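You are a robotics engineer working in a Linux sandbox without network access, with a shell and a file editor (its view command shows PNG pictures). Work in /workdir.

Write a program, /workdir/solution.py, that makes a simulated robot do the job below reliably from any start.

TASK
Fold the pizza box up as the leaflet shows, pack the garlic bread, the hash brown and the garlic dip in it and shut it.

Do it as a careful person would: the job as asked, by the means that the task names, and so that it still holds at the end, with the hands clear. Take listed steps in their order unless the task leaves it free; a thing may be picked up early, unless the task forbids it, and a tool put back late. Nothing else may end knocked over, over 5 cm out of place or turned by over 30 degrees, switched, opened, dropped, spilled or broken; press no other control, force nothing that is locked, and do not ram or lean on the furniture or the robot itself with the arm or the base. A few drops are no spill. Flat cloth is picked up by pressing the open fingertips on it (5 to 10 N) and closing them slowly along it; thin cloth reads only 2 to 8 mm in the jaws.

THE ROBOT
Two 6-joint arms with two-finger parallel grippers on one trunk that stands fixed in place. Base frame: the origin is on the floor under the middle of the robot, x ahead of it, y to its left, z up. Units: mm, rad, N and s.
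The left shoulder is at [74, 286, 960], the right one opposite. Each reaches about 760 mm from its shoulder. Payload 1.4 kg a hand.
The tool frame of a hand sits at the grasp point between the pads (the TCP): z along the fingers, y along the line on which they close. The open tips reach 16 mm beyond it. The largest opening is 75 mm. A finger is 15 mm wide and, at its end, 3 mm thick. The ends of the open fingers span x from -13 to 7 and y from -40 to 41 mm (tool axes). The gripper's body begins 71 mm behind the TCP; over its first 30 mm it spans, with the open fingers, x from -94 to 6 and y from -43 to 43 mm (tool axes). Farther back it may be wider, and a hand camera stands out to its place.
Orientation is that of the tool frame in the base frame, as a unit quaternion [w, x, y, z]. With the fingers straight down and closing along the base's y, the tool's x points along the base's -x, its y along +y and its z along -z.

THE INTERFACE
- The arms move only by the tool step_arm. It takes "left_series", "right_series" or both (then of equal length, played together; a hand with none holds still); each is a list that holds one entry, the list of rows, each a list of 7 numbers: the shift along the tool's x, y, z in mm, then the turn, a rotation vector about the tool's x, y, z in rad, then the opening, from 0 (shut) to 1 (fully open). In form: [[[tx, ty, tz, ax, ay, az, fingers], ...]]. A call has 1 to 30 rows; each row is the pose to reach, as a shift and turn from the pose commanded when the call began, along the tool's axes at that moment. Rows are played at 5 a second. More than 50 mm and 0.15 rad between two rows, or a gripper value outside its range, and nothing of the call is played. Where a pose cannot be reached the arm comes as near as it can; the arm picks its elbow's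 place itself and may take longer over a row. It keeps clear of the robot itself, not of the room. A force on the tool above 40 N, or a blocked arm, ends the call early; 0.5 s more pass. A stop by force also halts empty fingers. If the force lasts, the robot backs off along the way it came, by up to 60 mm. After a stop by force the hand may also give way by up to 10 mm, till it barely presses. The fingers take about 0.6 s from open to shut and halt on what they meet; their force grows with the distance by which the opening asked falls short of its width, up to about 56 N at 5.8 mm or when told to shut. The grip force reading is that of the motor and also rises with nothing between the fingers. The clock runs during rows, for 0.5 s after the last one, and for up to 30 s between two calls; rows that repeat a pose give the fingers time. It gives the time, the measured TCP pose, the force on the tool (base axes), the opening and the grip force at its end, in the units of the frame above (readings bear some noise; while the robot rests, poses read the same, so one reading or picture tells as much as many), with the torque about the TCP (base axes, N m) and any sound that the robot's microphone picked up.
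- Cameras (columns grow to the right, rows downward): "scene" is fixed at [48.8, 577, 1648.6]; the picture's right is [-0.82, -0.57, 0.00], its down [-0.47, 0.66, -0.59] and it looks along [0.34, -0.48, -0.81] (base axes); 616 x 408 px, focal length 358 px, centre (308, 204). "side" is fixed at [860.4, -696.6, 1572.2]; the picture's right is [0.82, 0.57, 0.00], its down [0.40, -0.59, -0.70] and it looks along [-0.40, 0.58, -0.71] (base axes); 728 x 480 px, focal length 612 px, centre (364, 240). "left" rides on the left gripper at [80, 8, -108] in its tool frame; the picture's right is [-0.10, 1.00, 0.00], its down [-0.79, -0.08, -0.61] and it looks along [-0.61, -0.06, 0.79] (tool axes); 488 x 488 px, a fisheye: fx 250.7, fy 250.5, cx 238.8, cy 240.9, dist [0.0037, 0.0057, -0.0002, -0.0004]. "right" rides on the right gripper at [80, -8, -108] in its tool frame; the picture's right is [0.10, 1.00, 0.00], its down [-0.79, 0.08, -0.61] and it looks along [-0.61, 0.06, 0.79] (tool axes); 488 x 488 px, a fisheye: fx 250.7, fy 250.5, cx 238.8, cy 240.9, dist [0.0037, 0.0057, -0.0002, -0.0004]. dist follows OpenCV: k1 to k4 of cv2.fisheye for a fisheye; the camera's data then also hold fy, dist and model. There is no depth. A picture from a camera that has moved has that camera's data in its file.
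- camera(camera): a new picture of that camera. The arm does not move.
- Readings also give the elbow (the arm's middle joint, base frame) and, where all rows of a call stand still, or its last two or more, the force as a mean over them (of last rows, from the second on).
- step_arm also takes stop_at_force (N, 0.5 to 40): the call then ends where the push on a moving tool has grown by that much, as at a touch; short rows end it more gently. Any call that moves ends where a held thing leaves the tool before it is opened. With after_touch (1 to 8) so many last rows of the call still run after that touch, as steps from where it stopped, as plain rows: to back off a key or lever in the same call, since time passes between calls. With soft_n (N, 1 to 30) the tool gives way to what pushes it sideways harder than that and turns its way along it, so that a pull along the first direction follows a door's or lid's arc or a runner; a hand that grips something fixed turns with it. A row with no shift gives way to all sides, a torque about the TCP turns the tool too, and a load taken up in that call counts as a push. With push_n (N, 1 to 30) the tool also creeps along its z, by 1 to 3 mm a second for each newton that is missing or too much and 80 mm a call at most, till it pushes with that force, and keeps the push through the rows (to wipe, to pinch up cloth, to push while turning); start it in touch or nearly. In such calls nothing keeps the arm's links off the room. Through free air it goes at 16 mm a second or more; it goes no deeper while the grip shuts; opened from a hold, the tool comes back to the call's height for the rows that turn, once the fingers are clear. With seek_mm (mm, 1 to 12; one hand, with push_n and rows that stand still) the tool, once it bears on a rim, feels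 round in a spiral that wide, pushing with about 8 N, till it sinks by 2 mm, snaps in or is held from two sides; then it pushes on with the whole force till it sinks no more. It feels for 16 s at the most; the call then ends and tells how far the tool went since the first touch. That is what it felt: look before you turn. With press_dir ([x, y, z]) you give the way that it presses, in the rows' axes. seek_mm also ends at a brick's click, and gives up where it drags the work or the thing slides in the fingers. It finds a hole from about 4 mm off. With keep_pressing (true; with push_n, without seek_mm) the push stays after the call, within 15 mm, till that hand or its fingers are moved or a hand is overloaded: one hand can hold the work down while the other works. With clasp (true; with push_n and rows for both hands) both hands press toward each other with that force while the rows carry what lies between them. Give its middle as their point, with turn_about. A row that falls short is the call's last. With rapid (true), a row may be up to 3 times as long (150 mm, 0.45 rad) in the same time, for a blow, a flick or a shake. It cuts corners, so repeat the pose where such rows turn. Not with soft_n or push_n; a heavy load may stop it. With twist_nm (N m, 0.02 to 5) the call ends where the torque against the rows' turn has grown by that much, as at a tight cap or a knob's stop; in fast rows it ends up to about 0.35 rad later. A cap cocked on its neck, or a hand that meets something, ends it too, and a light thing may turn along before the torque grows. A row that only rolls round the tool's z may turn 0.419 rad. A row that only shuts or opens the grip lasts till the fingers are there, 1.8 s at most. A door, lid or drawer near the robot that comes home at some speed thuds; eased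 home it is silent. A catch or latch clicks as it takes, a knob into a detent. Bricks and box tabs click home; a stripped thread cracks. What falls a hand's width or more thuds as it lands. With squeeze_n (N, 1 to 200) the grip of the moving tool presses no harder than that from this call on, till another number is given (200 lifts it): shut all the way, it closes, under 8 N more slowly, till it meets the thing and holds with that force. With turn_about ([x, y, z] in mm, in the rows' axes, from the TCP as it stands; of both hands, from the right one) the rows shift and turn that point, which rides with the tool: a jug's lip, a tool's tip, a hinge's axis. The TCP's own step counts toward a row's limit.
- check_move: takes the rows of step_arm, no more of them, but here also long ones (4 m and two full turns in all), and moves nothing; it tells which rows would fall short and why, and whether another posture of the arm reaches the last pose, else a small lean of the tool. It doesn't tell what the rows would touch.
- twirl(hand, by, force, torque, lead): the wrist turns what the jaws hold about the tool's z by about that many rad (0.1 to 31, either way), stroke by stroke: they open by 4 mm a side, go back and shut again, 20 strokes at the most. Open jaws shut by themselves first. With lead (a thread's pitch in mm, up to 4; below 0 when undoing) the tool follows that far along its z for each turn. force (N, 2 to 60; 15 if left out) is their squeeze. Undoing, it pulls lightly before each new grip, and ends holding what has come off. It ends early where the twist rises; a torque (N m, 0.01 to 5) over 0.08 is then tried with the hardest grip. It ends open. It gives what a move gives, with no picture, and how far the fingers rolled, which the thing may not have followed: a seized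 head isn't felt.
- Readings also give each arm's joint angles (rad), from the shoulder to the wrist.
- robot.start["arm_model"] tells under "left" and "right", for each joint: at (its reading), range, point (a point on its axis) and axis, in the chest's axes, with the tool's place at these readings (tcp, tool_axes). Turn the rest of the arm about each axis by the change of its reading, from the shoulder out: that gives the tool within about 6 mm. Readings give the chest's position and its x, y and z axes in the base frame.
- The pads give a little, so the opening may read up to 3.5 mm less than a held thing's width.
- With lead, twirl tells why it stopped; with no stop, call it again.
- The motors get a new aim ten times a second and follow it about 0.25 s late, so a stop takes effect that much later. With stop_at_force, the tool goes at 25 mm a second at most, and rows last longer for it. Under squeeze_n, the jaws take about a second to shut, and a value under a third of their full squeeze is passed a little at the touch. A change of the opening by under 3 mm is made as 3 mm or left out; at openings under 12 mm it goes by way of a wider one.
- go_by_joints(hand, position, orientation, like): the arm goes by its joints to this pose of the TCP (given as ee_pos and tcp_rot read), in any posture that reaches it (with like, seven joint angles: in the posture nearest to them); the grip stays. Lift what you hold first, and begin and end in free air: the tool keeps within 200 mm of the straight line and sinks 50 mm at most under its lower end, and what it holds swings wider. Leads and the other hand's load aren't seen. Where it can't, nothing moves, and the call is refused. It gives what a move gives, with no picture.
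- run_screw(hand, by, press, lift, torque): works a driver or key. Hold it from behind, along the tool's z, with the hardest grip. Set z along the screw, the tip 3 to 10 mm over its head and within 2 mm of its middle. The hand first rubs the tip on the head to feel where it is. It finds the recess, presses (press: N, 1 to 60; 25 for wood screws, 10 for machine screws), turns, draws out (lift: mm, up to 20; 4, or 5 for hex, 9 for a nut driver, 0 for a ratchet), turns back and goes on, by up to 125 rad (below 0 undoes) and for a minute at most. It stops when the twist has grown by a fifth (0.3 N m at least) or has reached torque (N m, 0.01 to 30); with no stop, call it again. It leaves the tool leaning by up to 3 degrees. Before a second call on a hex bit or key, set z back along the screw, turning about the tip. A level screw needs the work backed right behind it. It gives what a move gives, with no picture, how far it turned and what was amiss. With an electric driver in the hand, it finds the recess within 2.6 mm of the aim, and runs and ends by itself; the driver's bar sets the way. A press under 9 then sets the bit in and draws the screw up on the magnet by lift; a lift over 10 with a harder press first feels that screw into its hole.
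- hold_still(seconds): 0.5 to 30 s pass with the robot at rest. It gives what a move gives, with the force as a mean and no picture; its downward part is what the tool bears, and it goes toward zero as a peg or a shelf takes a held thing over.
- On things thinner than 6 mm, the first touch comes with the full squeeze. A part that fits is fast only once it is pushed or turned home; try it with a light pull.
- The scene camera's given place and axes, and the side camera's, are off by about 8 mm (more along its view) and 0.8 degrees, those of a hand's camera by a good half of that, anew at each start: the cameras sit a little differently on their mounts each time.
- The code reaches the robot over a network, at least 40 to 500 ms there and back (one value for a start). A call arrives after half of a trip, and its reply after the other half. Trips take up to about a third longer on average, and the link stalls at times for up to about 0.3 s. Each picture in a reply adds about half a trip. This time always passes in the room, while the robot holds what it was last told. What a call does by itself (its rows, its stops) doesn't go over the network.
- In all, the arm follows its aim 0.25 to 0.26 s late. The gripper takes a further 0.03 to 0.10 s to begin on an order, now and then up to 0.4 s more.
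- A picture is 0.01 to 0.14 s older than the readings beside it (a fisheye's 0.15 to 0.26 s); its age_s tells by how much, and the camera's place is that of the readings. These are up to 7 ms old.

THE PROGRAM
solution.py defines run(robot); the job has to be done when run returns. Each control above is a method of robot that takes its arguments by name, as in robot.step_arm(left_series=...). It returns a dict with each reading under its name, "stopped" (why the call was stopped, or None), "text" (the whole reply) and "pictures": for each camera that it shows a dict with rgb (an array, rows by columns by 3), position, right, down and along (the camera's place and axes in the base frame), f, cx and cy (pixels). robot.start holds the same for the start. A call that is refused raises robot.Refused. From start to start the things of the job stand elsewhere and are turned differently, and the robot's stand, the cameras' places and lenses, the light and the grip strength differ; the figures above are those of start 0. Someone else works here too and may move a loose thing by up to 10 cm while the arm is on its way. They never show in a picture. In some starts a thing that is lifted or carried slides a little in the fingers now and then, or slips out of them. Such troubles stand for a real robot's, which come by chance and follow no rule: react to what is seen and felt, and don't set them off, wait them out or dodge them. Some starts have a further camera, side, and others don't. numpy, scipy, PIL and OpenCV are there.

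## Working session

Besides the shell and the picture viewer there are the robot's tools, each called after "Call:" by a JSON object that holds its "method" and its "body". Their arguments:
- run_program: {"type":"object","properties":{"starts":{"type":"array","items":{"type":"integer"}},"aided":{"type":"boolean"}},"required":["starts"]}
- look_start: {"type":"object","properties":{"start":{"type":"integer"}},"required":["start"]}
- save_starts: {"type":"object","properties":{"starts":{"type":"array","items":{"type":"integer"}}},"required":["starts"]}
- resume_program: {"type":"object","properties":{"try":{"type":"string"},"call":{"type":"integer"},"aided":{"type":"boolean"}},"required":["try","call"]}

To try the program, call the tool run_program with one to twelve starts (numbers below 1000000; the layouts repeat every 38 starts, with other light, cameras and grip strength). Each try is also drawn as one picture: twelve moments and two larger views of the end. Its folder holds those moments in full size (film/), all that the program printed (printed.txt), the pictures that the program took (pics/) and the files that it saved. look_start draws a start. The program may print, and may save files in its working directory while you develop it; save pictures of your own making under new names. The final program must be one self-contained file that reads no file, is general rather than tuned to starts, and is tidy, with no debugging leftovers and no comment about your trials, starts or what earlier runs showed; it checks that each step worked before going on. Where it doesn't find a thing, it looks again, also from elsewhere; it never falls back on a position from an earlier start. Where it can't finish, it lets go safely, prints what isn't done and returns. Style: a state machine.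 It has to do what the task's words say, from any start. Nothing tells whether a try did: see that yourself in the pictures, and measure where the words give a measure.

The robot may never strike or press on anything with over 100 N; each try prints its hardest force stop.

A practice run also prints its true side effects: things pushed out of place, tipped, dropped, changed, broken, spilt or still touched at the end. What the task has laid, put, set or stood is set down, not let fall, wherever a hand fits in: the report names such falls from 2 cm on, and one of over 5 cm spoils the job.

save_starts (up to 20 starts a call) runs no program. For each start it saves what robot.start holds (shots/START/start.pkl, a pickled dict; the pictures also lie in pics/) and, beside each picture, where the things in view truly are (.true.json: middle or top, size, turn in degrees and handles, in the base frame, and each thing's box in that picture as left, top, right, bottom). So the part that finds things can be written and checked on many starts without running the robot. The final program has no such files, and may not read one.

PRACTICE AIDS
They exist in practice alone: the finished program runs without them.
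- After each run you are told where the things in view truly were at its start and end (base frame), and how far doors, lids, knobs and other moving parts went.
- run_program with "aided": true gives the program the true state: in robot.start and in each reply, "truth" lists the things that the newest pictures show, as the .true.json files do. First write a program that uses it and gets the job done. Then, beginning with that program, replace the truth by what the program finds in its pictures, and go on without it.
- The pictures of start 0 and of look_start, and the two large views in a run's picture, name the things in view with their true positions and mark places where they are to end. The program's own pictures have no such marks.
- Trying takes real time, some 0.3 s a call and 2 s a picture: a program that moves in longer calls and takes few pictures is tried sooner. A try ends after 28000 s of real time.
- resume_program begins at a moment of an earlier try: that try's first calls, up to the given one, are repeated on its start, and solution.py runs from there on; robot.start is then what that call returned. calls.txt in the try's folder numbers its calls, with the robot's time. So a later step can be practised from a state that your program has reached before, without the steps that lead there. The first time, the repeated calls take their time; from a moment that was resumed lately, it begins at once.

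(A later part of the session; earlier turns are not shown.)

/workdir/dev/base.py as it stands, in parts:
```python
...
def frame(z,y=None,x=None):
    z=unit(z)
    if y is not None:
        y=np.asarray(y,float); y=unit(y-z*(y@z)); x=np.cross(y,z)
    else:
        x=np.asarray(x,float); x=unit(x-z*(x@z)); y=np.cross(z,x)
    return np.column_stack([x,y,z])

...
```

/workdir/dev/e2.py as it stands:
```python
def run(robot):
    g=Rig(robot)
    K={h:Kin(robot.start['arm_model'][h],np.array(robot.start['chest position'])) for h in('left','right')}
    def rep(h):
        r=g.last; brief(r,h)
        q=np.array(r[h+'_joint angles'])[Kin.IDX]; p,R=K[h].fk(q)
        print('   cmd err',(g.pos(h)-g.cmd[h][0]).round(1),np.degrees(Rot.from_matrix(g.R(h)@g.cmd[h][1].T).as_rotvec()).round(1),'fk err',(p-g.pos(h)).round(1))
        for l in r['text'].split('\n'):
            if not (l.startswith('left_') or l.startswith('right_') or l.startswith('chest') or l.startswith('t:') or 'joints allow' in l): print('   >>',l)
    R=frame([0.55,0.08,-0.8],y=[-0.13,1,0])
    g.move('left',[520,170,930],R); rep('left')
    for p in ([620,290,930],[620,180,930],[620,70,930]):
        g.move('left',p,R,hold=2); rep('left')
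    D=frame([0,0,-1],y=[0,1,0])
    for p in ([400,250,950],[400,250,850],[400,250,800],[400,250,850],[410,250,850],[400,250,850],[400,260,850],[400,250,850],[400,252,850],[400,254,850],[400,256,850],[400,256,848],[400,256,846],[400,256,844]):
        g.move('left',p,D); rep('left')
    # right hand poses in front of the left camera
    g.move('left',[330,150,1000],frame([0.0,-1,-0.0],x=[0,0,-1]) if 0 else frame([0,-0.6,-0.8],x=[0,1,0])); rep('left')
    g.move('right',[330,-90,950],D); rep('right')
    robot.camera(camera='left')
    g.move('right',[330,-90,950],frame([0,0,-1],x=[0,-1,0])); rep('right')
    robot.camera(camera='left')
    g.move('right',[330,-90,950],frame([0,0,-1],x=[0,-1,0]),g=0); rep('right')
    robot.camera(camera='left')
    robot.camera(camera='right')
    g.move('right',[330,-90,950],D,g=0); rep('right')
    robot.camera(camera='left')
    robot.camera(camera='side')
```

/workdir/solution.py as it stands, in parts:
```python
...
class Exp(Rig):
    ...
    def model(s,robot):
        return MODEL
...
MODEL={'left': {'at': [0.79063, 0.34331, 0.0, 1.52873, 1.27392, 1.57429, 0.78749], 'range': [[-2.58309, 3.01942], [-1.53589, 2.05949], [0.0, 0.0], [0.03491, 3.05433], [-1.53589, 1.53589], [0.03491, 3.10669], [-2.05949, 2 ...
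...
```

View /workdir/view/a.png

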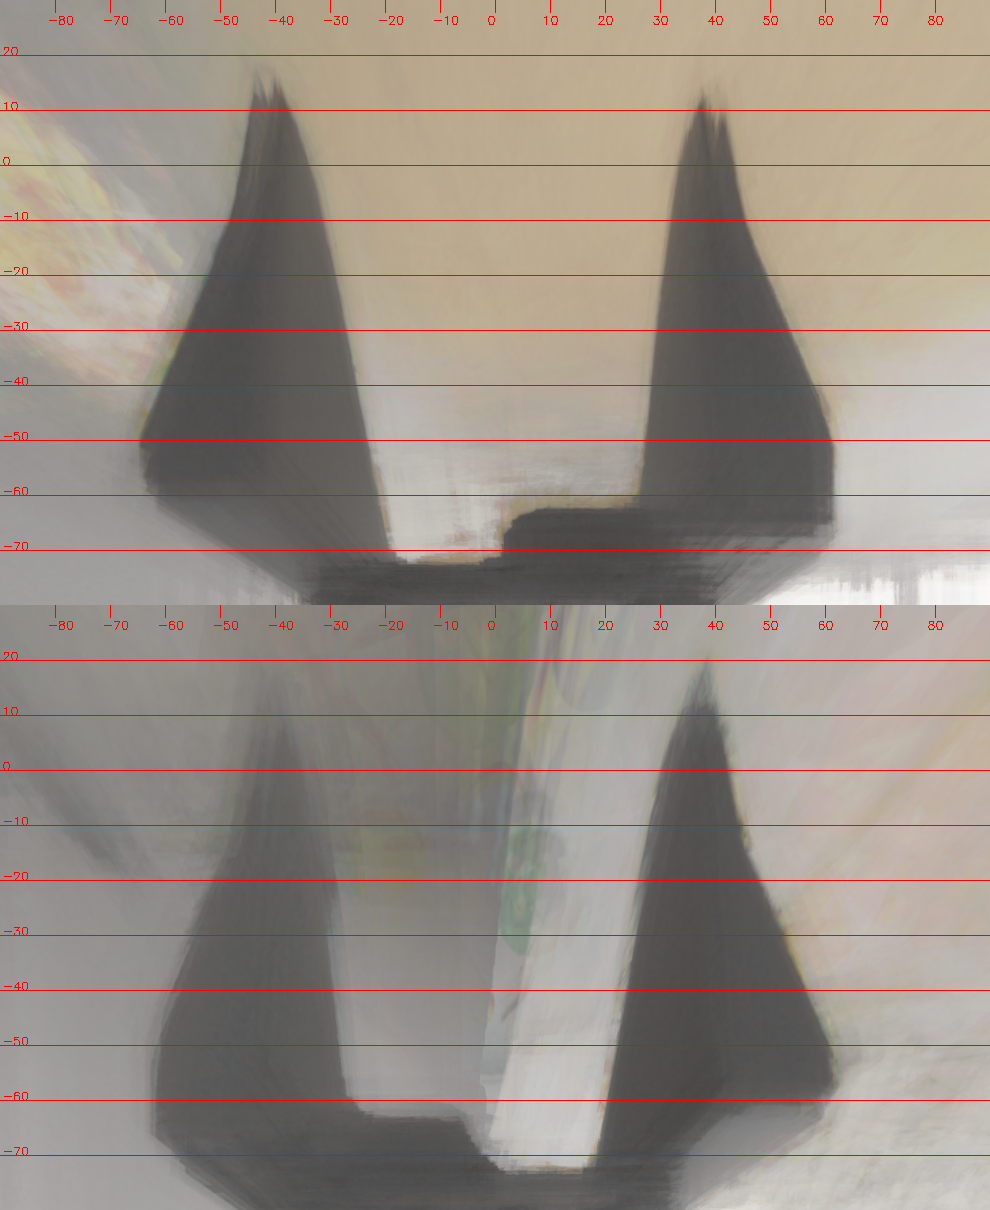

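```bash
cd /workdir; mkdir -p src; cat > src/a_geometry.py <<'E'
import math

import cv2
import numpy as np
from scipy.ndimage import gaussian_filter, map_coordinates
from scipy.optimize import least_squares
from scipy.spatial.transform import Rotation

X, Y, Z = np.eye(3)
HANDS = ('left', 'right')


# --------------------------------------------------------------------------
# Geometry (mm; poses are 4 x 4 matrices)
# --------------------------------------------------------------------------

def unit(v):
    v = np.asarray(v, float)
    return v / np.linalg.norm(v, axis=-1, keepdims=True)


def sind(degrees):
    return math.sin(math.radians(degrees))


def cosd(degrees):
    return math.cos(math.radians(degrees))


def rotation(vector):
    return cv2.Rodrigues(np.asarray(vector, float))[0]


def rotation_vector(matrix):
    return Rotation.from_matrix(matrix).as_rotvec()


def turn(axis, degrees):
    return rotation(unit(axis) * math.radians(degrees))


def pose(position=(0, 0, 0), axes=None):
    result = np.eye(4)
    result[:3, 3] = position
    if axes is not None:
        result[:3, :3] = axes
    return result


def inverse(t):
    return pose(-t[:3, :3].T @ t[:3, 3], t[:3, :3].T)


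def apply(t, points):
    return np.asarray(points, float) @ t[:3, :3].T + t[:3, 3]


def about(point, matrix):
    """The pose that turns space by `matrix` round `point`."""
    point = np.asarray(point, float)
    return pose(point - matrix @ point, matrix)


def tool_axes(along, camera_side):
    """Tool axes with the fingers pointing `along` and x (the camera) toward `camera_side`."""
    z = unit(along)
    x = unit(np.asarray(camera_side, float) - z * (z @ camera_side))
    return np.column_stack([x, np.cross(z, x), z])


def blend(a, b, share):
    """The pose that lies `share` of the way from a to b."""
    swing = rotation(rotation_vector(a[:3, :3].T @ b[:3, :3]) * share)
    return pose(a[:3, 3] + share * (b[:3, 3] - a[:3, 3]), a[:3, :3] @ swing)


def gap(a, b):
    """Distance (mm) and angle (rad) between two poses."""
    return (np.linalg.norm(a[:3, 3] - b[:3, 3]),
            np.linalg.norm(rotation_vector(a[:3, :3].T @ b[:3, :3])))


def heading(t):
    return math.degrees(math.atan2(t[1, 0], t[0, 0]))
E
cat > src/b_box.py <<'E'


# --------------------------------------------------------------------------
# The box.  Its frame has the origin under the middle of the floor, u across
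# the blank, v toward the lid and z up.  "-" and "+" name the sign of u.
# --------------------------------------------------------------------------

CARD = 3.0
SIDE_U, SIDE_EDGE_U, EAR_V = 101.5, 149.7, 103.2
FRONT_V, TOP_V, INNER_V, INNER_EDGE_V = -106.5, -154.5, -161.2, -207.5
BACK_V, LID_V, FLAP_V, FLAP_EDGE_V = 106.9, 154.7, 358.2, 398.5
WING_U, WING_EDGE_U = 97.2, 137.5
WALL = SIDE_EDGE_U - SIDE_U
SIGNS = {'-': -1, '+': 1}


class Panel:
    """One stiff piece of the blank: its parent, the crease to it, and its cut edges."""

    def __init__(self, parent, crease, cuts):
        self.parent = parent
        self.cuts = [np.array(cut, float) for cut in cuts]
        corners = np.vstack(self.cuts + ([crease] if crease else [])).astype(np.float32)
        self.hull = cv2.convexHull(corners)[:, 0].astype(float)
        self.middle = self.hull.mean(0)
        along = np.roll(self.hull, -1, 0) - self.hull
        self.normals = unit(np.column_stack([along[:, 1], -along[:, 0]]))
        self.offsets = (self.normals * self.hull).sum(1)
        self.crease = None
        if crease:
            self.crease = np.array([[*end, CARD / 2] for end in crease])
            self.axis = unit(self.crease[1] - self.crease[0])
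            if np.cross(self.axis, np.r_[self.middle, 0] - self.crease[0])[2] < 0:
                self.axis = -self.axis


def mirrored(points, sign):
    return [(sign * u, v) for u, v in points]


def both(points):
    return [mirrored(points, -1), mirrored(points, 1)]


def across(half, v):
    return [(-half, v), (half, v)]


def blank_panels():
    corners = [(SIDE_U, FRONT_V), (SIDE_U, -EAR_V)], [(SIDE_U, EAR_V), (SIDE_U, BACK_V)]
    tab = [(98.5, INNER_V), (98.5, INNER_EDGE_V), (66, INNER_EDGE_V), (64, -210.5),
           (36, -210.5), (34, INNER_EDGE_V), (0, INNER_EDGE_V)]
    panels = {
        'floor': Panel(None, None, both(corners[0]) + both(corners[1])),
        'front': Panel('floor', across(SIDE_U, FRONT_V), both([(SIDE_U, FRONT_V), (SIDE_U, TOP_V)])),
        'top': Panel('front', across(98.5, TOP_V), both([(98.5, TOP_V), (98.5, INNER_V)])),
        'inner': Panel('top', across(98.5, INNER_V), both(tab)),
        'back': Panel('floor', across(SIDE_U, BACK_V), both([(SIDE_U, BACK_V), (SIDE_U, LID_V)])),
        'lid': Panel('back', across(WING_U, LID_V),
                     both([(WING_U, LID_V), (WING_U, 161)]) + both([(WING_U, 352), (WING_U, FLAP_V)])),
        'flap': Panel('lid', across(93, FLAP_V), both([(93, FLAP_V), (81.5, FLAP_EDGE_V), (0, FLAP_EDGE_V)])),
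    }
    wing = [(WING_U, 161), (108, 165), (118, 173), (127, 185), (WING_EDGE_U, 205),
            (WING_EDGE_U, 337), (WING_U, 352)]
    for end, sign in SIGNS.items():
        panels['side' + end] = Panel('floor', mirrored([(SIDE_U, -EAR_V), (SIDE_U, EAR_V)], sign),
                                     [mirrored([(SIDE_EDGE_U, -EAR_V), (SIDE_EDGE_U, EAR_V)], sign)])
        for name, way, tip in (('front ear', -1, 161.5), ('back ear', 1, 158.3)):
            ear = [(105, way * EAR_V), (105, way * tip), (138.5, way * tip),
                   (148, way * (tip - 17)), (148, way * EAR_V)]
            panels[name + end] = Panel('side' + end, mirrored([ear[0], ear[-1]], sign), [mirrored(ear, sign)])
        panels['wing' + end] = Panel('lid', mirrored([wing[0], wing[-1]], sign), [mirrored(wing, sign)])
    return panels


PANELS = blank_panels()
SLOTS = both([(33, -98), (67, -98), (67, -102), (33, -102), (33, -98)])


def panel_poses(folds):
    """For each panel, the pose that takes its flat place to its folded place."""
    poses = {}
    for name, panel in PANELS.items():
        if panel.parent is None:
            poses[name] = np.eye(4)
        else:
            poses[name] = poses[panel.parent] @ about(panel.crease[0], turn(panel.axis, folds.get(name, 0)))
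    return poses


def first_hits(poses, eye, targets):
    """Where the lines from the eye to the targets meet each panel (0 eye, 1 target, inf never)."""
    hits = np.full((len(PANELS), len(targets)), np.inf)
    for row, (name, panel) in enumerate(PANELS.items()):
        back = inverse(poses[name])
        start = apply(back, eye)
        way = apply(back, targets) - start
        with np.errstate(divide='ignore', invalid='ignore'):
            for face in (0, CARD):
                share = (face - start[2]) / way[:, 2]
                spot = start[:2] + share[:, None] * way[:, :2]
                inside = (share > 0) & (spot @ panel.normals.T <= panel.offsets).all(1)
                hits[row] = np.where(inside, np.minimum(share, hits[row]), hits[row])
    return hits


def line_marks(spacing=7.0):
    """Points along all cut edges and creases: panel, is-crease, place, direction, outward normal."""
    marks = []

    def add(name, a, b, is_crease, inside, outward=1):
        length = np.linalg.norm(b - a)
        along = (b - a) / length
        normal = np.array([along[1], -along[0]])
        normal *= outward * np.sign(normal @ (a - inside))
        count = int((length - 3) / spacing + 0.4)
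        for k in range(count):
            place = a + along * (1.5 + (length - 3) * (k + 0.5) / count)
            marks.append((list(PANELS).index(name), is_crease, [*place, CARD / 2], [*along, 0], [*normal, 0]))

    for name, panel in PANELS.items():
        for cut in panel.cuts:
            for a, b in zip(cut, cut[1:]):
                add(name, a, b, False, panel.middle)
        if panel.crease is not None:
            add(name, panel.crease[0, :2], panel.crease[1, :2], True, panel.middle)
    return [np.array(column) for column in zip(*marks)]


MARK_PANEL, MARK_CREASE, MARK_PLACE, MARK_ALONG, MARK_OUT = line_marks()
E
cat > src/c_vision.py <<'E'


# --------------------------------------------------------------------------
# Pictures
# --------------------------------------------------------------------------

class Picture:
    """A picture with its lens; `eye` is the camera's pose (x right, y down, z along)."""

    def __init__(self, data):
        self.rgb = np.asarray(data['rgb'], np.float32)
        axes = np.column_stack([data['right'], data['down'], data['along']])
        self.eye = pose(data['position'], Rotation.from_matrix(axes).as_matrix())
        self.focal = np.array([data['f'], data.get('fy', data['f'])])
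        self.centre = np.array([data['cx'], data['cy']])
        self.dist = data['dist'] if data.get('model') == 'fisheye' else None
        smooth = gaussian_filter(self.rgb, (0.6, 0.6, 0))
        red, blue = smooth[..., 0], smooth[..., 2]
        self.warmth = (red - blue) / (red + blue + 25)
        self.light = np.log(smooth.mean(2) + 12)
        self.usable = np.zeros(self.light.shape, np.uint8)
        self.usable[4:-4, 4:-4] = 1
        if self.dist is not None:
            rows, columns = np.indices(self.usable.shape)
            self.usable[np.hypot(columns - self.centre[0], rows - self.centre[1]) > 1.06 * self.focal[0]] = 0

    def project(self, points):
        """Pixels of points given in the camera's frame."""
        side, depth = points[..., :2], points[..., 2:]
        if self.dist is None:
            return self.centre + self.focal * side / np.maximum(depth, 1e-3)
        radius = np.linalg.norm(side, axis=-1, keepdims=True) + 1e-9
        angle = np.minimum(np.arctan2(radius, depth), 1.7)
        bent = angle * (1 + sum(k * angle ** (2 * i + 2) for i, k in enumerate(self.dist)))
        return self.centre + self.focal * side * bent / radius

    def rays(self, pixels):
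        """Unit directions, in the camera's frame, of pixels."""
        side = (np.asarray(pixels, float) - self.centre) / self.focal
        bent = np.linalg.norm(side, axis=-1, keepdims=True) + 1e-9
        if self.dist is None:
            angle = np.arctan(bent)
        else:
            angle = bent
            for _ in range(5):
                angle = bent / (1 + sum(k * angle ** (2 * i + 2) for i, k in enumerate(self.dist)))
        return np.concatenate([side / bent * np.sin(angle), np.cos(angle)], -1)

    @staticmethod
    def read(layer, pixels, order=1):
        return map_coordinates(layer, [pixels[..., 1], pixels[..., 0]], order=order, mode='nearest')

    def sees(self, pixels):
        return self.read(self.usable, pixels, 0) > 0

    def hide(self, hulls):
        """Marks convex bodies, given in the camera's frame, as covering the picture."""
        cover = np.zeros_like(self.usable)
        for hull in hulls:
            share = np.linspace(0, 1, 5)[:, None, None, None]
            lines = self.project(hull[:, None] * share + hull[None] * (1 - share)).reshape(-1, 2)
            cv2.fillConvexPoly(cover, cv2.convexHull(np.clip(lines, -2000, 2000).astype(np.int32)), 1)
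        self.usable[cv2.dilate(cover, np.ones((11, 11), np.uint8)) > 0] = 0


OUTLINE, OVERLAP, SCORE = 0, 1, 2


def mark_places(poses, chosen, lifts):
    frames = np.array([poses[name] for name in PANELS])[MARK_PANEL[chosen]]
    places = MARK_PLACE[chosen] + lifts[:, None] * Z
    return np.einsum('nij,nj->ni', frames[:, :3, :3], places) + frames[:, :3, 3], frames[:, :3, :3]


class Lines:
    """The box's lines as a picture should show them, from the camera pose `eye` in the box's frame.

    An OUTLINE has card on its inner side only, an OVERLAP on both, a SCORE is an unfolded crease.
    """

    def __init__(self, picture, eye, folds, panels=None):
        poses = panel_poses(folds)
        every = np.arange(len(MARK_PANEL))
        middle, axes = mark_places(poses, every, np.zeros(len(every)))
        along = np.einsum('nij,nj->ni', axes, MARK_ALONG)
        out = np.einsum('nij,nj->ni', axes, MARK_OUT)
        sight = middle - eye[:3, 3]
        aside = unit(np.cross(along, sight))
        aside *= np.sign((aside * out).sum(1))[:, None]
        facing = -np.sign((axes[:, :, 2] * sight).sum(1))
        fold = np.array([abs(folds.get(name, 0)) for name in PANELS])[MARK_PANEL]
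        score = MARK_CREASE & (fold < 20)
        lifts = CARD / 2 * np.where(score, facing, np.sign((axes[:, :, 2] * aside).sum(1)))
        places = middle + lifts[:, None] * axes[:, :, 2]
        distance = np.linalg.norm(sight, axis=1)
        hidden = first_hits(poses, eye[:3, 3], places - 1.0 * out).min(0) < 1 - 9 / distance
        backed = np.isfinite(first_hits(poses, eye[:3, 3], places + 2.0 * aside).min(0))
        narrow = np.isfinite(first_hits(poses, eye[:3, 3], places + 5.0 * aside).min(0))
        kinds = np.where(score, SCORE, np.where(backed, OVERLAP, OUTLINE))
        into = inverse(eye)
        pixels = picture.project(apply(into, places))
        tangents = picture.project(apply(into, places + along)) - pixels
        normals = unit(tangents)[:, ::-1] * [1, -1]
        outward = picture.project(apply(into, places + aside)) - pixels
        normals *= np.sign((normals * outward).sum(1))[:, None]
        keep = (~hidden & picture.sees(pixels) & (np.linalg.norm(tangents, axis=1) > 0.15)
                & (np.abs((axes[:, :, 2] * unit(sight)).sum(1)) > 0.06) & (score | (backed == narrow)))
        if panels is not None:
            keep &= np.isin(MARK_PANEL, [list(PANELS).index(name) for name in panels])
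        self.chosen, self.lifts, self.kinds = every[keep], lifts[keep], kinds[keep]
        self.places, self.pixels, self.normals = places[keep], pixels[keep], normals[keep]

    def evidence(self, picture, reach):
        """How much each line shows (0 to 1) when moved along its normal, and those shifts in pixels."""
        shifts = np.arange(-reach - 3, reach + 3.01, 0.5)
        tangents = self.normals[:, ::-1] * [1, -1]
        grid = (self.pixels[:, None, None] + shifts[None, :, None, None] * self.normals[:, None, None]
                + np.array([-2., 0, 2])[None, None, :, None] * tangents[:, None, None])
        warmth = picture.read(picture.warmth, grid).mean(2)
        light = picture.read(picture.light, grid).mean(2)
        outline = (warmth[:, 3:-9] - warmth[:, 9:-3]) / 0.10
        overlap = np.abs(light[:, 4:-8] - light[:, 8:-4]) / 0.12
        score = (np.minimum(light[:, :-12], light[:, 12:]) - light[:, 6:-6]) / 0.04
        on_card = np.minimum(warmth[:, :-12], warmth[:, 12:]) > picture.card_warmth - 0.08
        by_card = warmth[:, :-12] > picture.card_warmth - 0.08
        kinds = self.kinds[:, None]
        value = np.where(kinds == OUTLINE, outline * by_card, np.where(kinds == OVERLAP, overlap, score) * on_card)
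        value = np.maximum(value, 0) * picture.sees(grid[:, 6:-6, 1])
        return value / (1 + value), shifts[6:-6]

    def match(self, picture, reach):
        """The pixel where each line is found, and its weight (0 if it is not)."""
        value, shifts = self.evidence(picture, reach)
        best = (value * (1 - 0.35 * (shifts / reach) ** 2)).argmax(1).clip(1, len(shifts) - 2)
        rows = np.arange(len(best))
        sharp = value / (1 - value)
        before, peak, after = (sharp[rows, best + k] for k in (-1, 0, 1))
        fine = 0.25 * (after - before) / np.maximum(2 * peak - before - after, 1e-6)
        found = (peak > 0.45) & (peak >= np.maximum(before, after))
        weight = found * np.array([1.0, 0.5, 0.4])[self.kinds]
        return self.pixels + (shifts[best] + fine.clip(-0.5, 0.5))[:, None] * self.normals, weight


def card_warmth(picture, eye, folds):
    """The card's colour in this picture, from where the box should lie."""
    poses = panel_poses(folds)
    spots = np.vstack([apply(poses[name], np.c_[0.8 * panel.hull + 0.2 * panel.middle, np.zeros(len(panel.hull))])
                       for name, panel in PANELS.items()] +
                      [[(u, v, CARD) for u in range(-80, 81, 20) for v in range(-80, 81, 20)]])
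    pixels = picture.project(apply(inverse(eye), spots))
    pixels = pixels[picture.sees(pixels)]
    return np.percentile(picture.read(picture.warmth, pixels), 70) if len(pixels) else 0.2


def swing_search(picture, eye, folds, degrees, panels=None):
    """Turns the camera, by up to so many degrees, to where the box's outline shows best."""
    lines = Lines(picture, eye, folds, panels)
    if len(lines.pixels) < 10:
        return eye
    reach = math.ceil(1.5 * math.radians(degrees) * picture.focal[0])
    value, shifts = lines.evidence(picture, reach)
    value = gaussian_filter(value, (0, 2.5)) * np.where(lines.kinds == OUTLINE, 1, 0.3)[:, None]
    points = apply(inverse(eye), lines.places)
    slopes = np.array([((picture.project(points @ turn(axis, 1)) - lines.pixels) * lines.normals).sum(1)
                       for axis in (X, Y, Z)])
    steps = np.linspace(-degrees, degrees, 21)
    swings = np.stack(np.meshgrid(steps, steps, steps[::2] * 0.8), -1).reshape(-1, 3)
    index = np.rint((swings @ slopes - shifts[0]) * 2).astype(int).clip(0, len(shifts) - 1)
    total = value[np.arange(len(points)), index].sum(1) * (1 - 0.05 * ((swings / degrees) ** 2).sum(1))
    return eye @ pose(axes=rotation(np.radians(swings[total.argmax()])))


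class Fit:
    """The camera's pose in the box's frame, and the `free` folds, fitted to a picture.

    `spread` is how far the guess may be off: mm along the box's u, v, z, then degrees round them,
    turning about `pivot`.  `free` maps each fold that may change to its own spread in degrees.
    """

    def __init__(self, picture, eye, folds, spread, pivot, free=None, reaches=(9, 5, 3, 2), start=None, panels=None):
        free = free or {}
        self.guess, self.pivot, self.names = eye, np.asarray(pivot, float), list(free)
        self.given = dict(folds)
        scale = np.r_[spread, list(free.values())]
        change = np.zeros(len(scale))
        if start is not None:
            move = start @ inverse(eye)
            change[:6] = np.r_[apply(move, self.pivot) - self.pivot, np.degrees(rotation_vector(move[:3, :3]))]
        self.count, self.share, self.covariance = 0, 0.0, np.diag(scale ** 2)
        for reach in reaches:
            lines = Lines(picture, *self.state(change), panels)
            if len(lines.pixels) < 8:
                break
            found, weight = lines.match(picture, reach)

            def errors(trial):
                trial_eye, trial_folds = self.state(trial)
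                places = mark_places(panel_poses(trial_folds), lines.chosen, lines.lifts)[0]
                return ((picture.project(apply(inverse(trial_eye), places)) - found) * lines.normals).sum(1)

            now = errors(change)
            slopes = np.array([(errors(change + 0.01 * e) - now) / 0.01 for e in np.eye(len(scale))]).T
            step = np.zeros(len(scale))
            for width in (reach, reach / 2, reach / 3, reach / 4, reach / 4):
                left = now + slopes @ step
                trust = weight / (1 + (left / max(width, 0.6)) ** 2) ** 2
                information = slopes.T @ (slopes * trust[:, None]) + np.diag(scale ** -2.0)
                step = -np.linalg.solve(information, slopes.T @ (trust * now) + change / scale ** 2)
            change += step
            good = (weight > 0) & (np.abs(now + slopes @ step) < 1.0)
            outline = lines.kinds == OUTLINE
            self.count, self.share = int(good.sum()), float(good[outline].sum() / max(outline.sum(), 1))
            self.covariance = np.linalg.inv(information)
        self.change = change
        self.eye, self.folds = self.state(change)
        self.doubt = np.sqrt(np.diag(self.covariance))

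    def state(self, change):
        move = pose(change[:3]) @ about(self.pivot, rotation(np.radians(change[3:6])))
        folds = dict(self.given)
        for name, delta in zip(self.names, change[6:]):
            folds[name] = folds.get(name, 0) + delta
        return move @ self.guess, folds
E
cat > dev/lib.py <<'E'
import glob,json,pickle,sys,time
for f in sorted(glob.glob('/workdir/src/*.py')): exec(compile(open(f).read(),f,'exec'))
np.set_printoptions(suppress=True,precision=1,linewidth=200)
def load(f):
    d=json.load(open(f[:-3]+'json')); d['rgb']=cv2.imread(f)[...,::-1]; return Picture(d)
def overlay(pic,eye,folds,s=2,gain=1.0,extra=None):
    I=cv2.resize((255*(pic.rgb[...,::-1]/255)**(1/gain)).astype(np.uint8),None,fx=s,fy=s,interpolation=cv2.INTER_CUBIC)
    L=Lines(pic,eye,folds)
    for p,k in zip(L.pixels,L.kinds): cv2.circle(I,tuple(int(v) for v in ((p+.5)*s-.5)*8),8,[(0,0,255),(0,255,0),(255,0,0)][k],-1,cv2.LINE_AA,3)
    for c in cv2.findContours(cv2.resize(pic.usable,None,fx=s,fy=s),cv2.RETR_LIST,cv2.CHAIN_APPROX_NONE)[0]: cv2.polylines(I,[c],True,(0,255,255),1)
    return I
def grid(ims,cols):
    w=max(i.shape[1] for i in ims);h=max(i.shape[0] for i in ims); M=np.zeros((h*((len(ims)+cols-1)//cols),w*cols,3),np.uint8)
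    for k,i in enumerate(ims): M[(k//cols)*h:(k//cols)*h+i.shape[0],(k%cols)*w:(k%cols)*w+i.shape[1]]=i
    return M
def topview(pic,eye,u0,v0,w,h,s,z=3):
    u,v=np.meshgrid(np.arange(int(w*s))/s+u0,np.arange(int(h*s))/s+v0)
    q=pic.project(apply(inverse(eye),np.stack([u,v,0*u+z],-1))).astype(np.float32)
    return cv2.remap(pic.rgb[...,::-1].copy(),q[...,0],q[...,1],cv2.INTER_CUBIC),pic.sees(q)
E
cat > dev/survey.py <<'E'
exec(open('dev/lib.py').read())
B=pose([373,127,740],turn(Z,-5))
s=3.0; acc=np.zeros((int(640*s),int(340*s),3)); W=np.zeros(acc.shape[:2])
for f in sorted(glob.glob('runs/009_start2/pics/*left.png'))[1:]:
    p=load(f); cv2.fillPoly(p.usable,[np.array([[240,195],[255,195],[330,310],[400,330],[488,488],[0,488],[80,350],[150,340]])],0)
    e0=inverse(B)@p.eye; t=time.time(); p.card_warmth=card_warmth(p,e0,{})
    e1=swing_search(p,e0,{},7); F=Fit(p,e0,{},[15,15,15,6,6,6],e0[:3,3],start=e1)
    print(f[-12:],e0[:3,3],F.change,F.doubt,F.count,round(F.share,2),round(time.time()-t,2),round(p.card_warmth,2))
    I,m=topview(p,F.eye,-170,-230,340,640,s)
    u,v=np.meshgrid(np.arange(acc.shape[1])/s-170,np.arange(acc.shape[0])/s-230); c=F.eye[:3,3]
    w=m*(100/np.sqrt((u-c[0])**2+(v-c[1])**2+c[2]**2))**12
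    acc+=I*w[...,None];W+=w
I=(acc/(W[...,None]+1e-20)).clip(0,255).astype(np.uint8); cv2.imwrite('view/mosaic.png',I)
for n,P in PANELS.items():
    for c in P.cuts: cv2.polylines(I,[((c+[170,230])*s*8).astype(np.int32)],False,(0,0,255),1,cv2.LINE_AA,3)
for c in SLOTS: cv2.polylines(I,[((np.array(c)+[170,230])*s*8).astype(np.int32)],False,(0,0,255),1,cv2.LINE_AA,3)
cv2.imwrite('view/a.png',cv2.resize(np.vstack([I[30:420,400:],I[960:1350,400:],I[1650:,400:]]),None,fx=1.5,fy=1.5,interpolation=cv2.INTER_CUBIC))
E
python3 dev/survey.py
```

```text
002_left.png [-49.2 -66.4 239.3] [2.8 9.1 6.  2.4 3.1 1.6] [1.7 1.3 0.9 0.2 0.3 0.1] 203 0.8 0.18 0.22
004_left.png [-120.7  -96.8  150.2] [ 2.8 10.6  5.2  3.   2.6  1.3] [0.7 0.8 0.8 0.1 0.2 0.2] 150 0.66 0.15 0.21
007_left.png [ 49.7 -98.3 151.8] [-5.2  5.4 -0.5  1.7  1.9  1. ] [5.5 7.6 9.4 1.7 3.1 1.3] 46 0.55 0.11 0.22
009_left.png [-50.7 132.4 239.8] [-0.8  3.9  7.7  0.6  3.3  1.7] [1.8 0.7 0.9 0.1 0.3 0.1] 223 0.78 0.18 0.22
012_left.png [-122.6  160.1  149.6] [0.1 1.9 6.9 0.3 3.2 1.6] [0.5 0.4 0.8 0.1 0.2 0.1] 234 0.75 0.18 0.22
014_left.png [ 48.8 161.3 149.2] [-0.9  1.4  7.9  0.3  3.2  1.4] [2.  0.7 1.6 0.2 0.8 0.1] 121 0.86 0.12 0.22
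017_left.png [-51.6 331.8 237.3] [ 1.6 -1.4  7.7 -1.6  3.3  1.7] [1.7 0.9 0.6 0.1 0.3 0.1] 237 0.85 0.17 0.21
019_left.png [-122.1  371.8  150.3] [ 2.6 -3.8  6.3 -2.3  2.7  1.7] [0.6 0.5 0.5 0.1 0.1 0.1] 228 0.61 0.18 0.21
022_left.png [ 49.3 372.9 149.5] [ 2.4 -1.7  6.3 -1.9  3.5  1.3] [1.5 0.9 1.2 0.3 0.6 0.2] 106 0.9 0.11 0.21
024_left.png [ -32.1 -116.4  128.8] [  7.2  -5.3 -11.3   3.6   0.1   2.8] [1.4 1.1 2.4 0.3 0.6 0.4] 64 0.77 0.12 0.22
```

View /workdir/view/a.png

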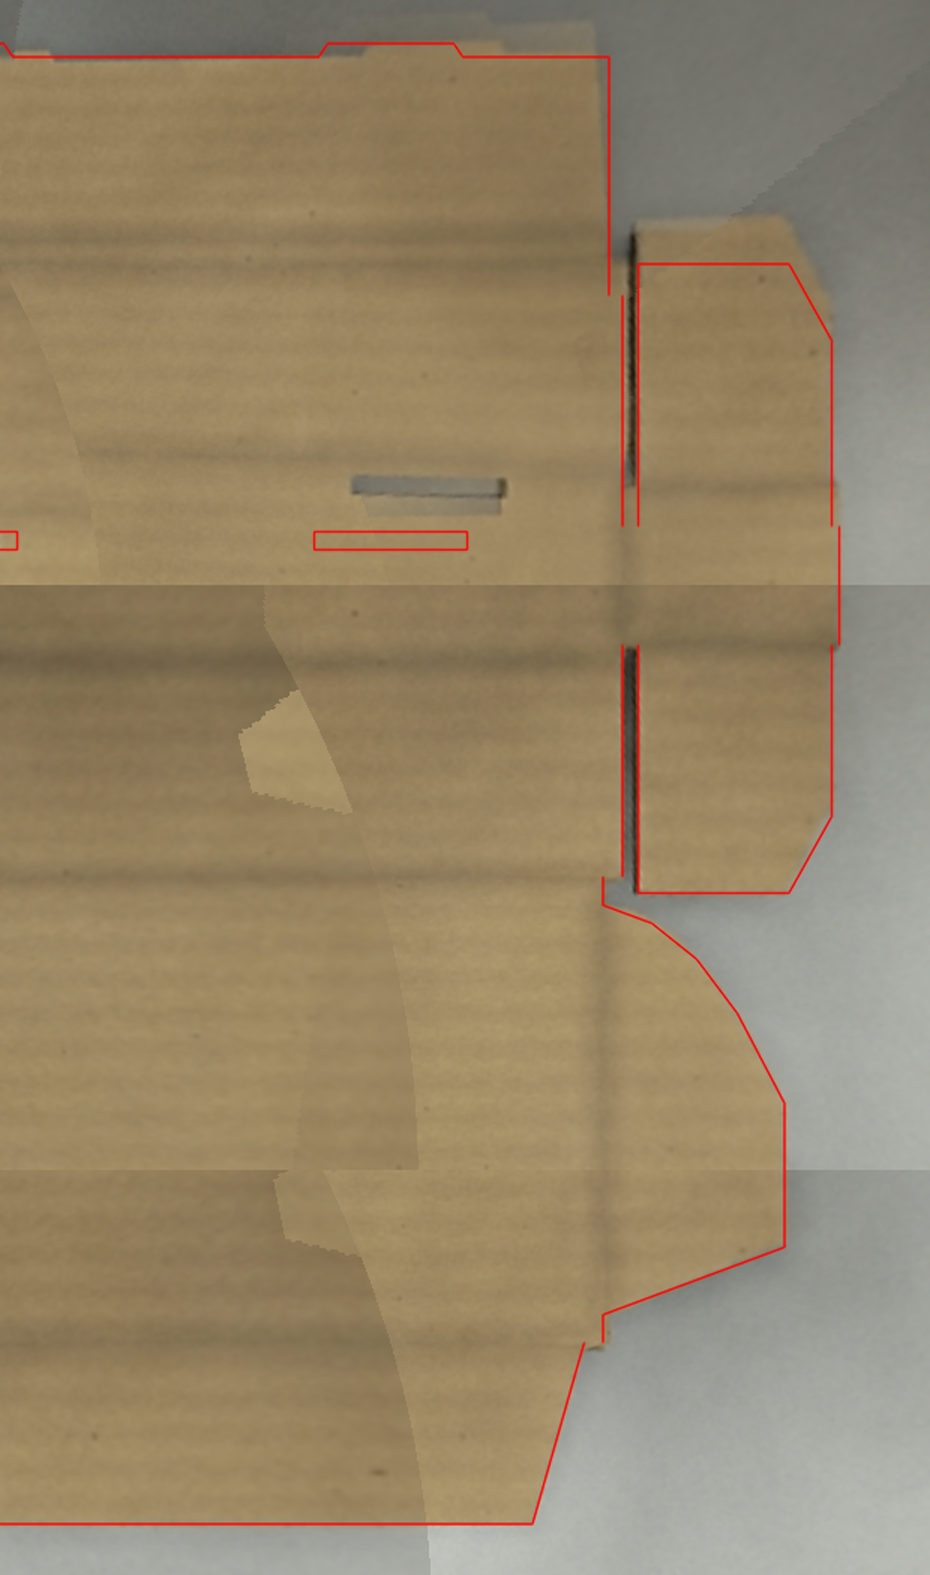

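```bash
cd /workdir; cat > dev/survey2.py <<'E'
exec(open('dev/lib.py').read())
B=pose([373,127,740],turn(Z,-5)); out=[]
for n,(u0,w) in (('004',(-160,180)),('002',(-20,180)),('024',(-20,180))):
    f=f'runs/009_start2/pics/{n}_left.png'
    p=load(f); cv2.fillPoly(p.usable,[np.array([[240,195],[255,195],[330,310],[400,330],[488,488],[0,488],[80,350],[150,340]])],0)
    e0=inverse(B)@p.eye; p.card_warmth=card_warmth(p,e0,{})
    e1=pose([2.8,10,5.5])@about(e0[:3,3],rotation(np.radians([2.7,2.8,1.4])))@e0
    F=Fit(p,e0,{},[15,15,15,6,6,6],e0[:3,3],start=e1); print(F.change,F.count,F.share)
    s=5; I,m=topview(p,F.eye,u0,-220,w,135,s); I=I.clip(0,255).astype(np.uint8)
    for n,P in PANELS.items():
        for c in P.cuts: cv2.polylines(I,[((c-[u0,-220])*s*8).astype(np.int32)],False,(0,0,255),1,cv2.LINE_AA,3)
    for c in SLOTS: cv2.polylines(I,[((np.array(c)-[u0,-220])*s*8).astype(np.int32)],False,(0,0,255),1,cv2.LINE_AA,3)
    out.append(I)
cv2.imwrite('view/a.png',grid(out,2))
E
python3 dev/survey2.py
```

```text
[ 2.7 10.6  5.3  3.   2.6  1.3] 159 0.7
[2.9 9.1 6.  2.5 3.1 1.6] 206 0.8048780487804879
[2.9 9.5 5.4 2.8 3.  1.5] 101 0.7659574468085106
```

View /workdir/view/a.png

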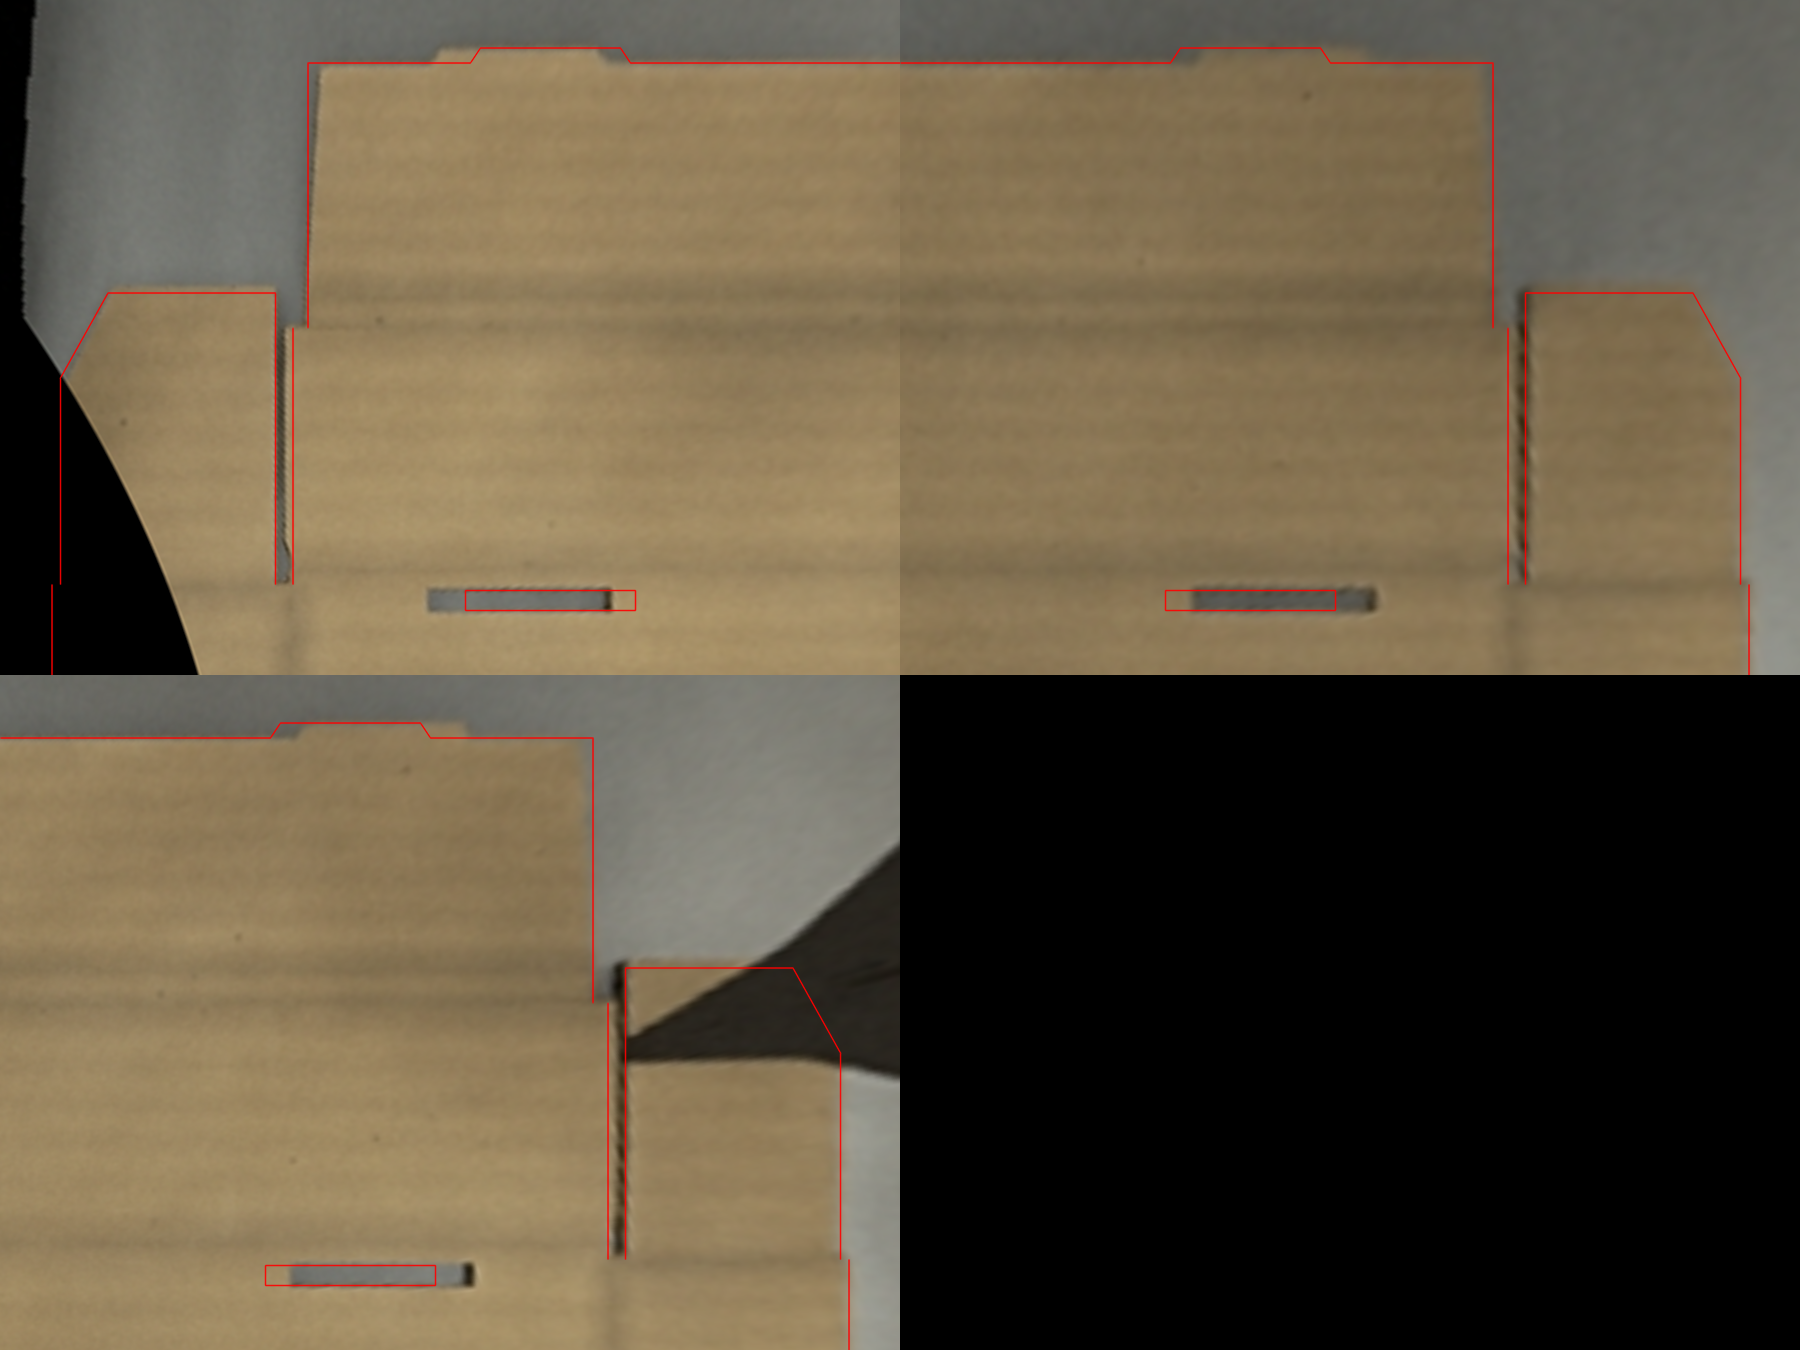

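```bash
cd /workdir; python3 - <<'E'
s=open('src/b_box.py').read()
s=s.replace("-161.2, -207.5","-161.2, -207.0")
s=s.replace("""    tab = [(98.5, INNER_V), (98.5, INNER_EDGE_V), (66, INNER_EDGE_V), (64, -210.5),
           (36, -210.5), (34, INNER_EDGE_V), (0, INNER_EDGE_V)]""","""    tab = [(98.5, INNER_V), (96, INNER_EDGE_V), (74, INNER_EDGE_V), (72.5, -210.2),
           (40.5, -210.2), (39, INNER_EDGE_V), (0, INNER_EDGE_V)]""")
s=s.replace("both([(SIDE_U, FRONT_V), (SIDE_U, TOP_V)])","both([(103, FRONT_V), (103, TOP_V)])").replace("both([(SIDE_U, BACK_V), (SIDE_U, LID_V)])","both([(103, BACK_V), (103, LID_V)])")
s=s.replace("-1, 161.5)","-1, 162.7)").replace("SLOTS = both([(33, -98), (67, -98), (67, -102), (33, -102), (33, -98)])","SLOTS = both([(38, -97.8), (75, -97.8), (75, -102.2), (38, -102.2), (38, -97.8)])")
open('src/b_box.py','w').write(s)
E
cat > src/d_arm.py <<'E'


# --------------------------------------------------------------------------
# The arms
# --------------------------------------------------------------------------

JOINTS = [0, 1, 3, 4, 5, 6]
OPEN = 75.0
TIP = np.array([2.5, 0, 16.0])


class Chain:
    """An arm's six joints."""

    def __init__(self, model, chest):
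        self.home = np.array(model['at'])[JOINTS]
        self.limits = np.array(model['range'])[JOINTS]
        self.points = np.array(model['point'])[JOINTS] + chest
        self.axes = unit(np.array(model['axis'])[JOINTS])
        self.tool = pose(np.array(model['tcp']) + chest,
                         Rotation.from_matrix(np.array(model['tool_axes']).T).as_matrix())

    def unfold(self, angles):
        """The tool's pose, and each joint's point and axis."""
        link, points, axes = np.eye(4), [], []
        for point, axis, change in zip(self.points, self.axes, angles - self.home):
            points.append(apply(link, point))
            axes.append(link[:3, :3] @ axis)
            link = link @ about(point, rotation(axis * change))
        return link @ self.tool, np.array(points), np.array(axes)

    def forward(self, angles):
        return self.unfold(angles)[0]

    def solve(self, goal, seed):
        """The joint angles nearest to the goal pose, and by how much (mm) they miss it."""
        angles = np.array(seed, float)
        for _ in range(40):
            tool, points, axes = self.unfold(angles)
            error = np.r_[goal[:3, 3] - tool[:3, 3], 200 * cv2.Rodrigues(goal[:3, :3] @ tool[:3, :3].T)[0].ravel()]
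            if error @ error < 1e-3:
                break
            slopes = np.vstack([np.cross(axes, tool[:3, 3] - points).T, 200 * axes.T])
            step = np.linalg.solve(slopes.T @ slopes + 20 * np.eye(6), slopes.T @ error)
            angles = np.clip(angles + step * min(1, 0.4 / (np.abs(step).max() + 1e-9)), *self.limits.T)
        return angles, float(np.linalg.norm(error))


def hand_hulls(width):
    """Convex pieces of a hand in its tool frame: two fingers, the rail, the motor, the camera's rod."""
    profile = [(16, 1.5, 3.0), (0, -16, 5.5), (-12, -28, 8), (-32, -48, 18), (-50, -80, 28), (-66, -92, 28)]
    hulls = []
    for sign in (-1, 1):
        finger = np.array([(x, sign * (width / 2 + y), z) for z, back, thick in profile
                           for x in (6.0, back) for y in (0, thick)])
        hulls += [finger[:12], finger[8:]]
    for xs, ys, zs in (((-94, 8), (-46, 46), (-92, -62)), ((-76, -12), (-32, 32), (-165, -92)),
                       ((-12, 98), (-18, 18), (-124, -92))):
        hulls.append(np.array([(x, y, z) for x in xs for y in ys for z in zs], float))
    return hulls
E
cat > dev/rig.py <<'E'

# ---------------- dev rig ----------------
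import pickle
np.set_printoptions(suppress=True,precision=1,linewidth=200)
def read_pose(r,h):
    w,x,y,z=r[h+'_tcp_rot']; return pose(r[h+'_ee_pos'],Rotation.from_quat([x,y,z,w]).as_matrix())
def notes(r):
    return [l for l in r['text'].split('\n') if not (l.startswith('left_') or l.startswith('right_') or l.startswith('chest') or l.startswith('t:') or 'joints allow' in l)]
class Rig:
    def __init__(s,robot):
        s.r=robot; s.last=robot.start
        s.K={h:Chain(MODEL[h],np.array([0,0,960.])) for h in HANDS}
        s.cmd={h:read_pose(s.last,h) for h in HANDS}
        s.w={h:s.last[h+'_gripper_width'] for h in HANDS}
        s.log=[]
    def q(s,h): return np.array(s.last[h+'_joint angles'])[JOINTS]
    def play(s,h,poses,widths=None,**kw):
        if widths is None: widths=[s.w[h]]*len(poses)
        for i in range(0,len(poses),30):
            back=inverse(s.cmd[h]); rows=[]
            for T,w in zip(poses[i:i+30],widths[i:i+30]):
                D=back@T; rows.append([float(v) for v in (*D[:3,3],*rotation_vector(D[:3,:3]),w/75)])
            s.last=s.r.step_arm(**{h+'_series':[rows]},**kw); s.cmd[h]=T; s.w[h]=w
            for l in notes(s.last):
                print('  >>',l[:160])
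                if 'out of reach' in l or 'stopped' in l: s.cmd[h]=read_pose(s.last,h); return False
        return True
    def move(s,h,T,w=None,step=40,astep=0.14,hold=0,**kw):
        d,a=gap(s.cmd[h],T); n=max(1,math.ceil(max(d/step,a/astep)))
        poses=[blend(s.cmd[h],T,k/n) for k in range(1,n+1)]+[T]*hold
        return s.play(h,poses,None if w is None else [w]*len(poses),**kw)
    def truth(s):
        return {t['name'].replace('pizza box ',''):t for t in s.last.get('truth',[])}
    def truebox(s):
        t=s.truth(); return pose([*t['pizza box']['centre'][:2],740],turn(Z,t['pizza box']['yaw']))
    def shot(s,c,tag=''):
        r=s.r.camera(camera=c); d=r['pictures'][c]
        s.log.append(dict(cam=c,pic=d,reply={k:v for k,v in s.last.items() if k not in('pictures',)},truth=r.get('truth'),tag=tag,cmd=dict(s.cmd)))
        return d
    def save(s): pickle.dump(s.log,open('log.pkl','wb'))
E
python3 - <<'E'
import pickle
d=pickle.load(open('/workdir/shots/0/start.pkl','rb'))
open('/workdir/dev/rig.py','a').write('MODEL='+repr(d['arm_model'])+'\n')
E
cat > dev/e7.py <<'E'
def run(robot):
    g=Rig(robot); B=g.truebox(); rng=np.random.default_rng(int(B[0,3]))
    for h in HANDS:
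        base=g.K[h].points[0]; n=0
        while n<22:
            p=apply(B,[rng.uniform(-90,40),rng.uniform(-130,250 if h=='left' else 0),rng.uniform(60,130)])
            out=unit((p-base)*[1,1,0]); side=np.cross(Z,out)
            z=turn(side,-rng.uniform(-20,40))@turn(out,rng.uniform(-30,30))@(-Z)
            R=tool_axes(z,turn(Z,rng.uniform(-95,95))@(-out)); T=pose(p,R)
            q=g.q(h); ok=True
            for k in np.linspace(0.1,1,10):
                q,e=g.K[h].solve(blend(g.cmd[h],T,k),q); ok&=e<0.5 and q[2]>0.5 and abs(q[3])<1.45 and abs(q[5])<1.95
            if not ok: continue
            n+=1
            g.move(h,T,w=(75 if n%2 else 0),hold=3); g.shot(h)
        g.move(h,pose([300,450 if h=='left' else -450,950],tool_axes(-Z,-X)))
    g.save()
E
cat > dev/mk <<'E'
#!/bin/bash
cat /workdir/src/*.py /workdir/dev/rig.py "$@" > /workdir/solution.py
E
chmod +x dev/mk; dev/mk dev/e7.py
```

```text
(no output)
```

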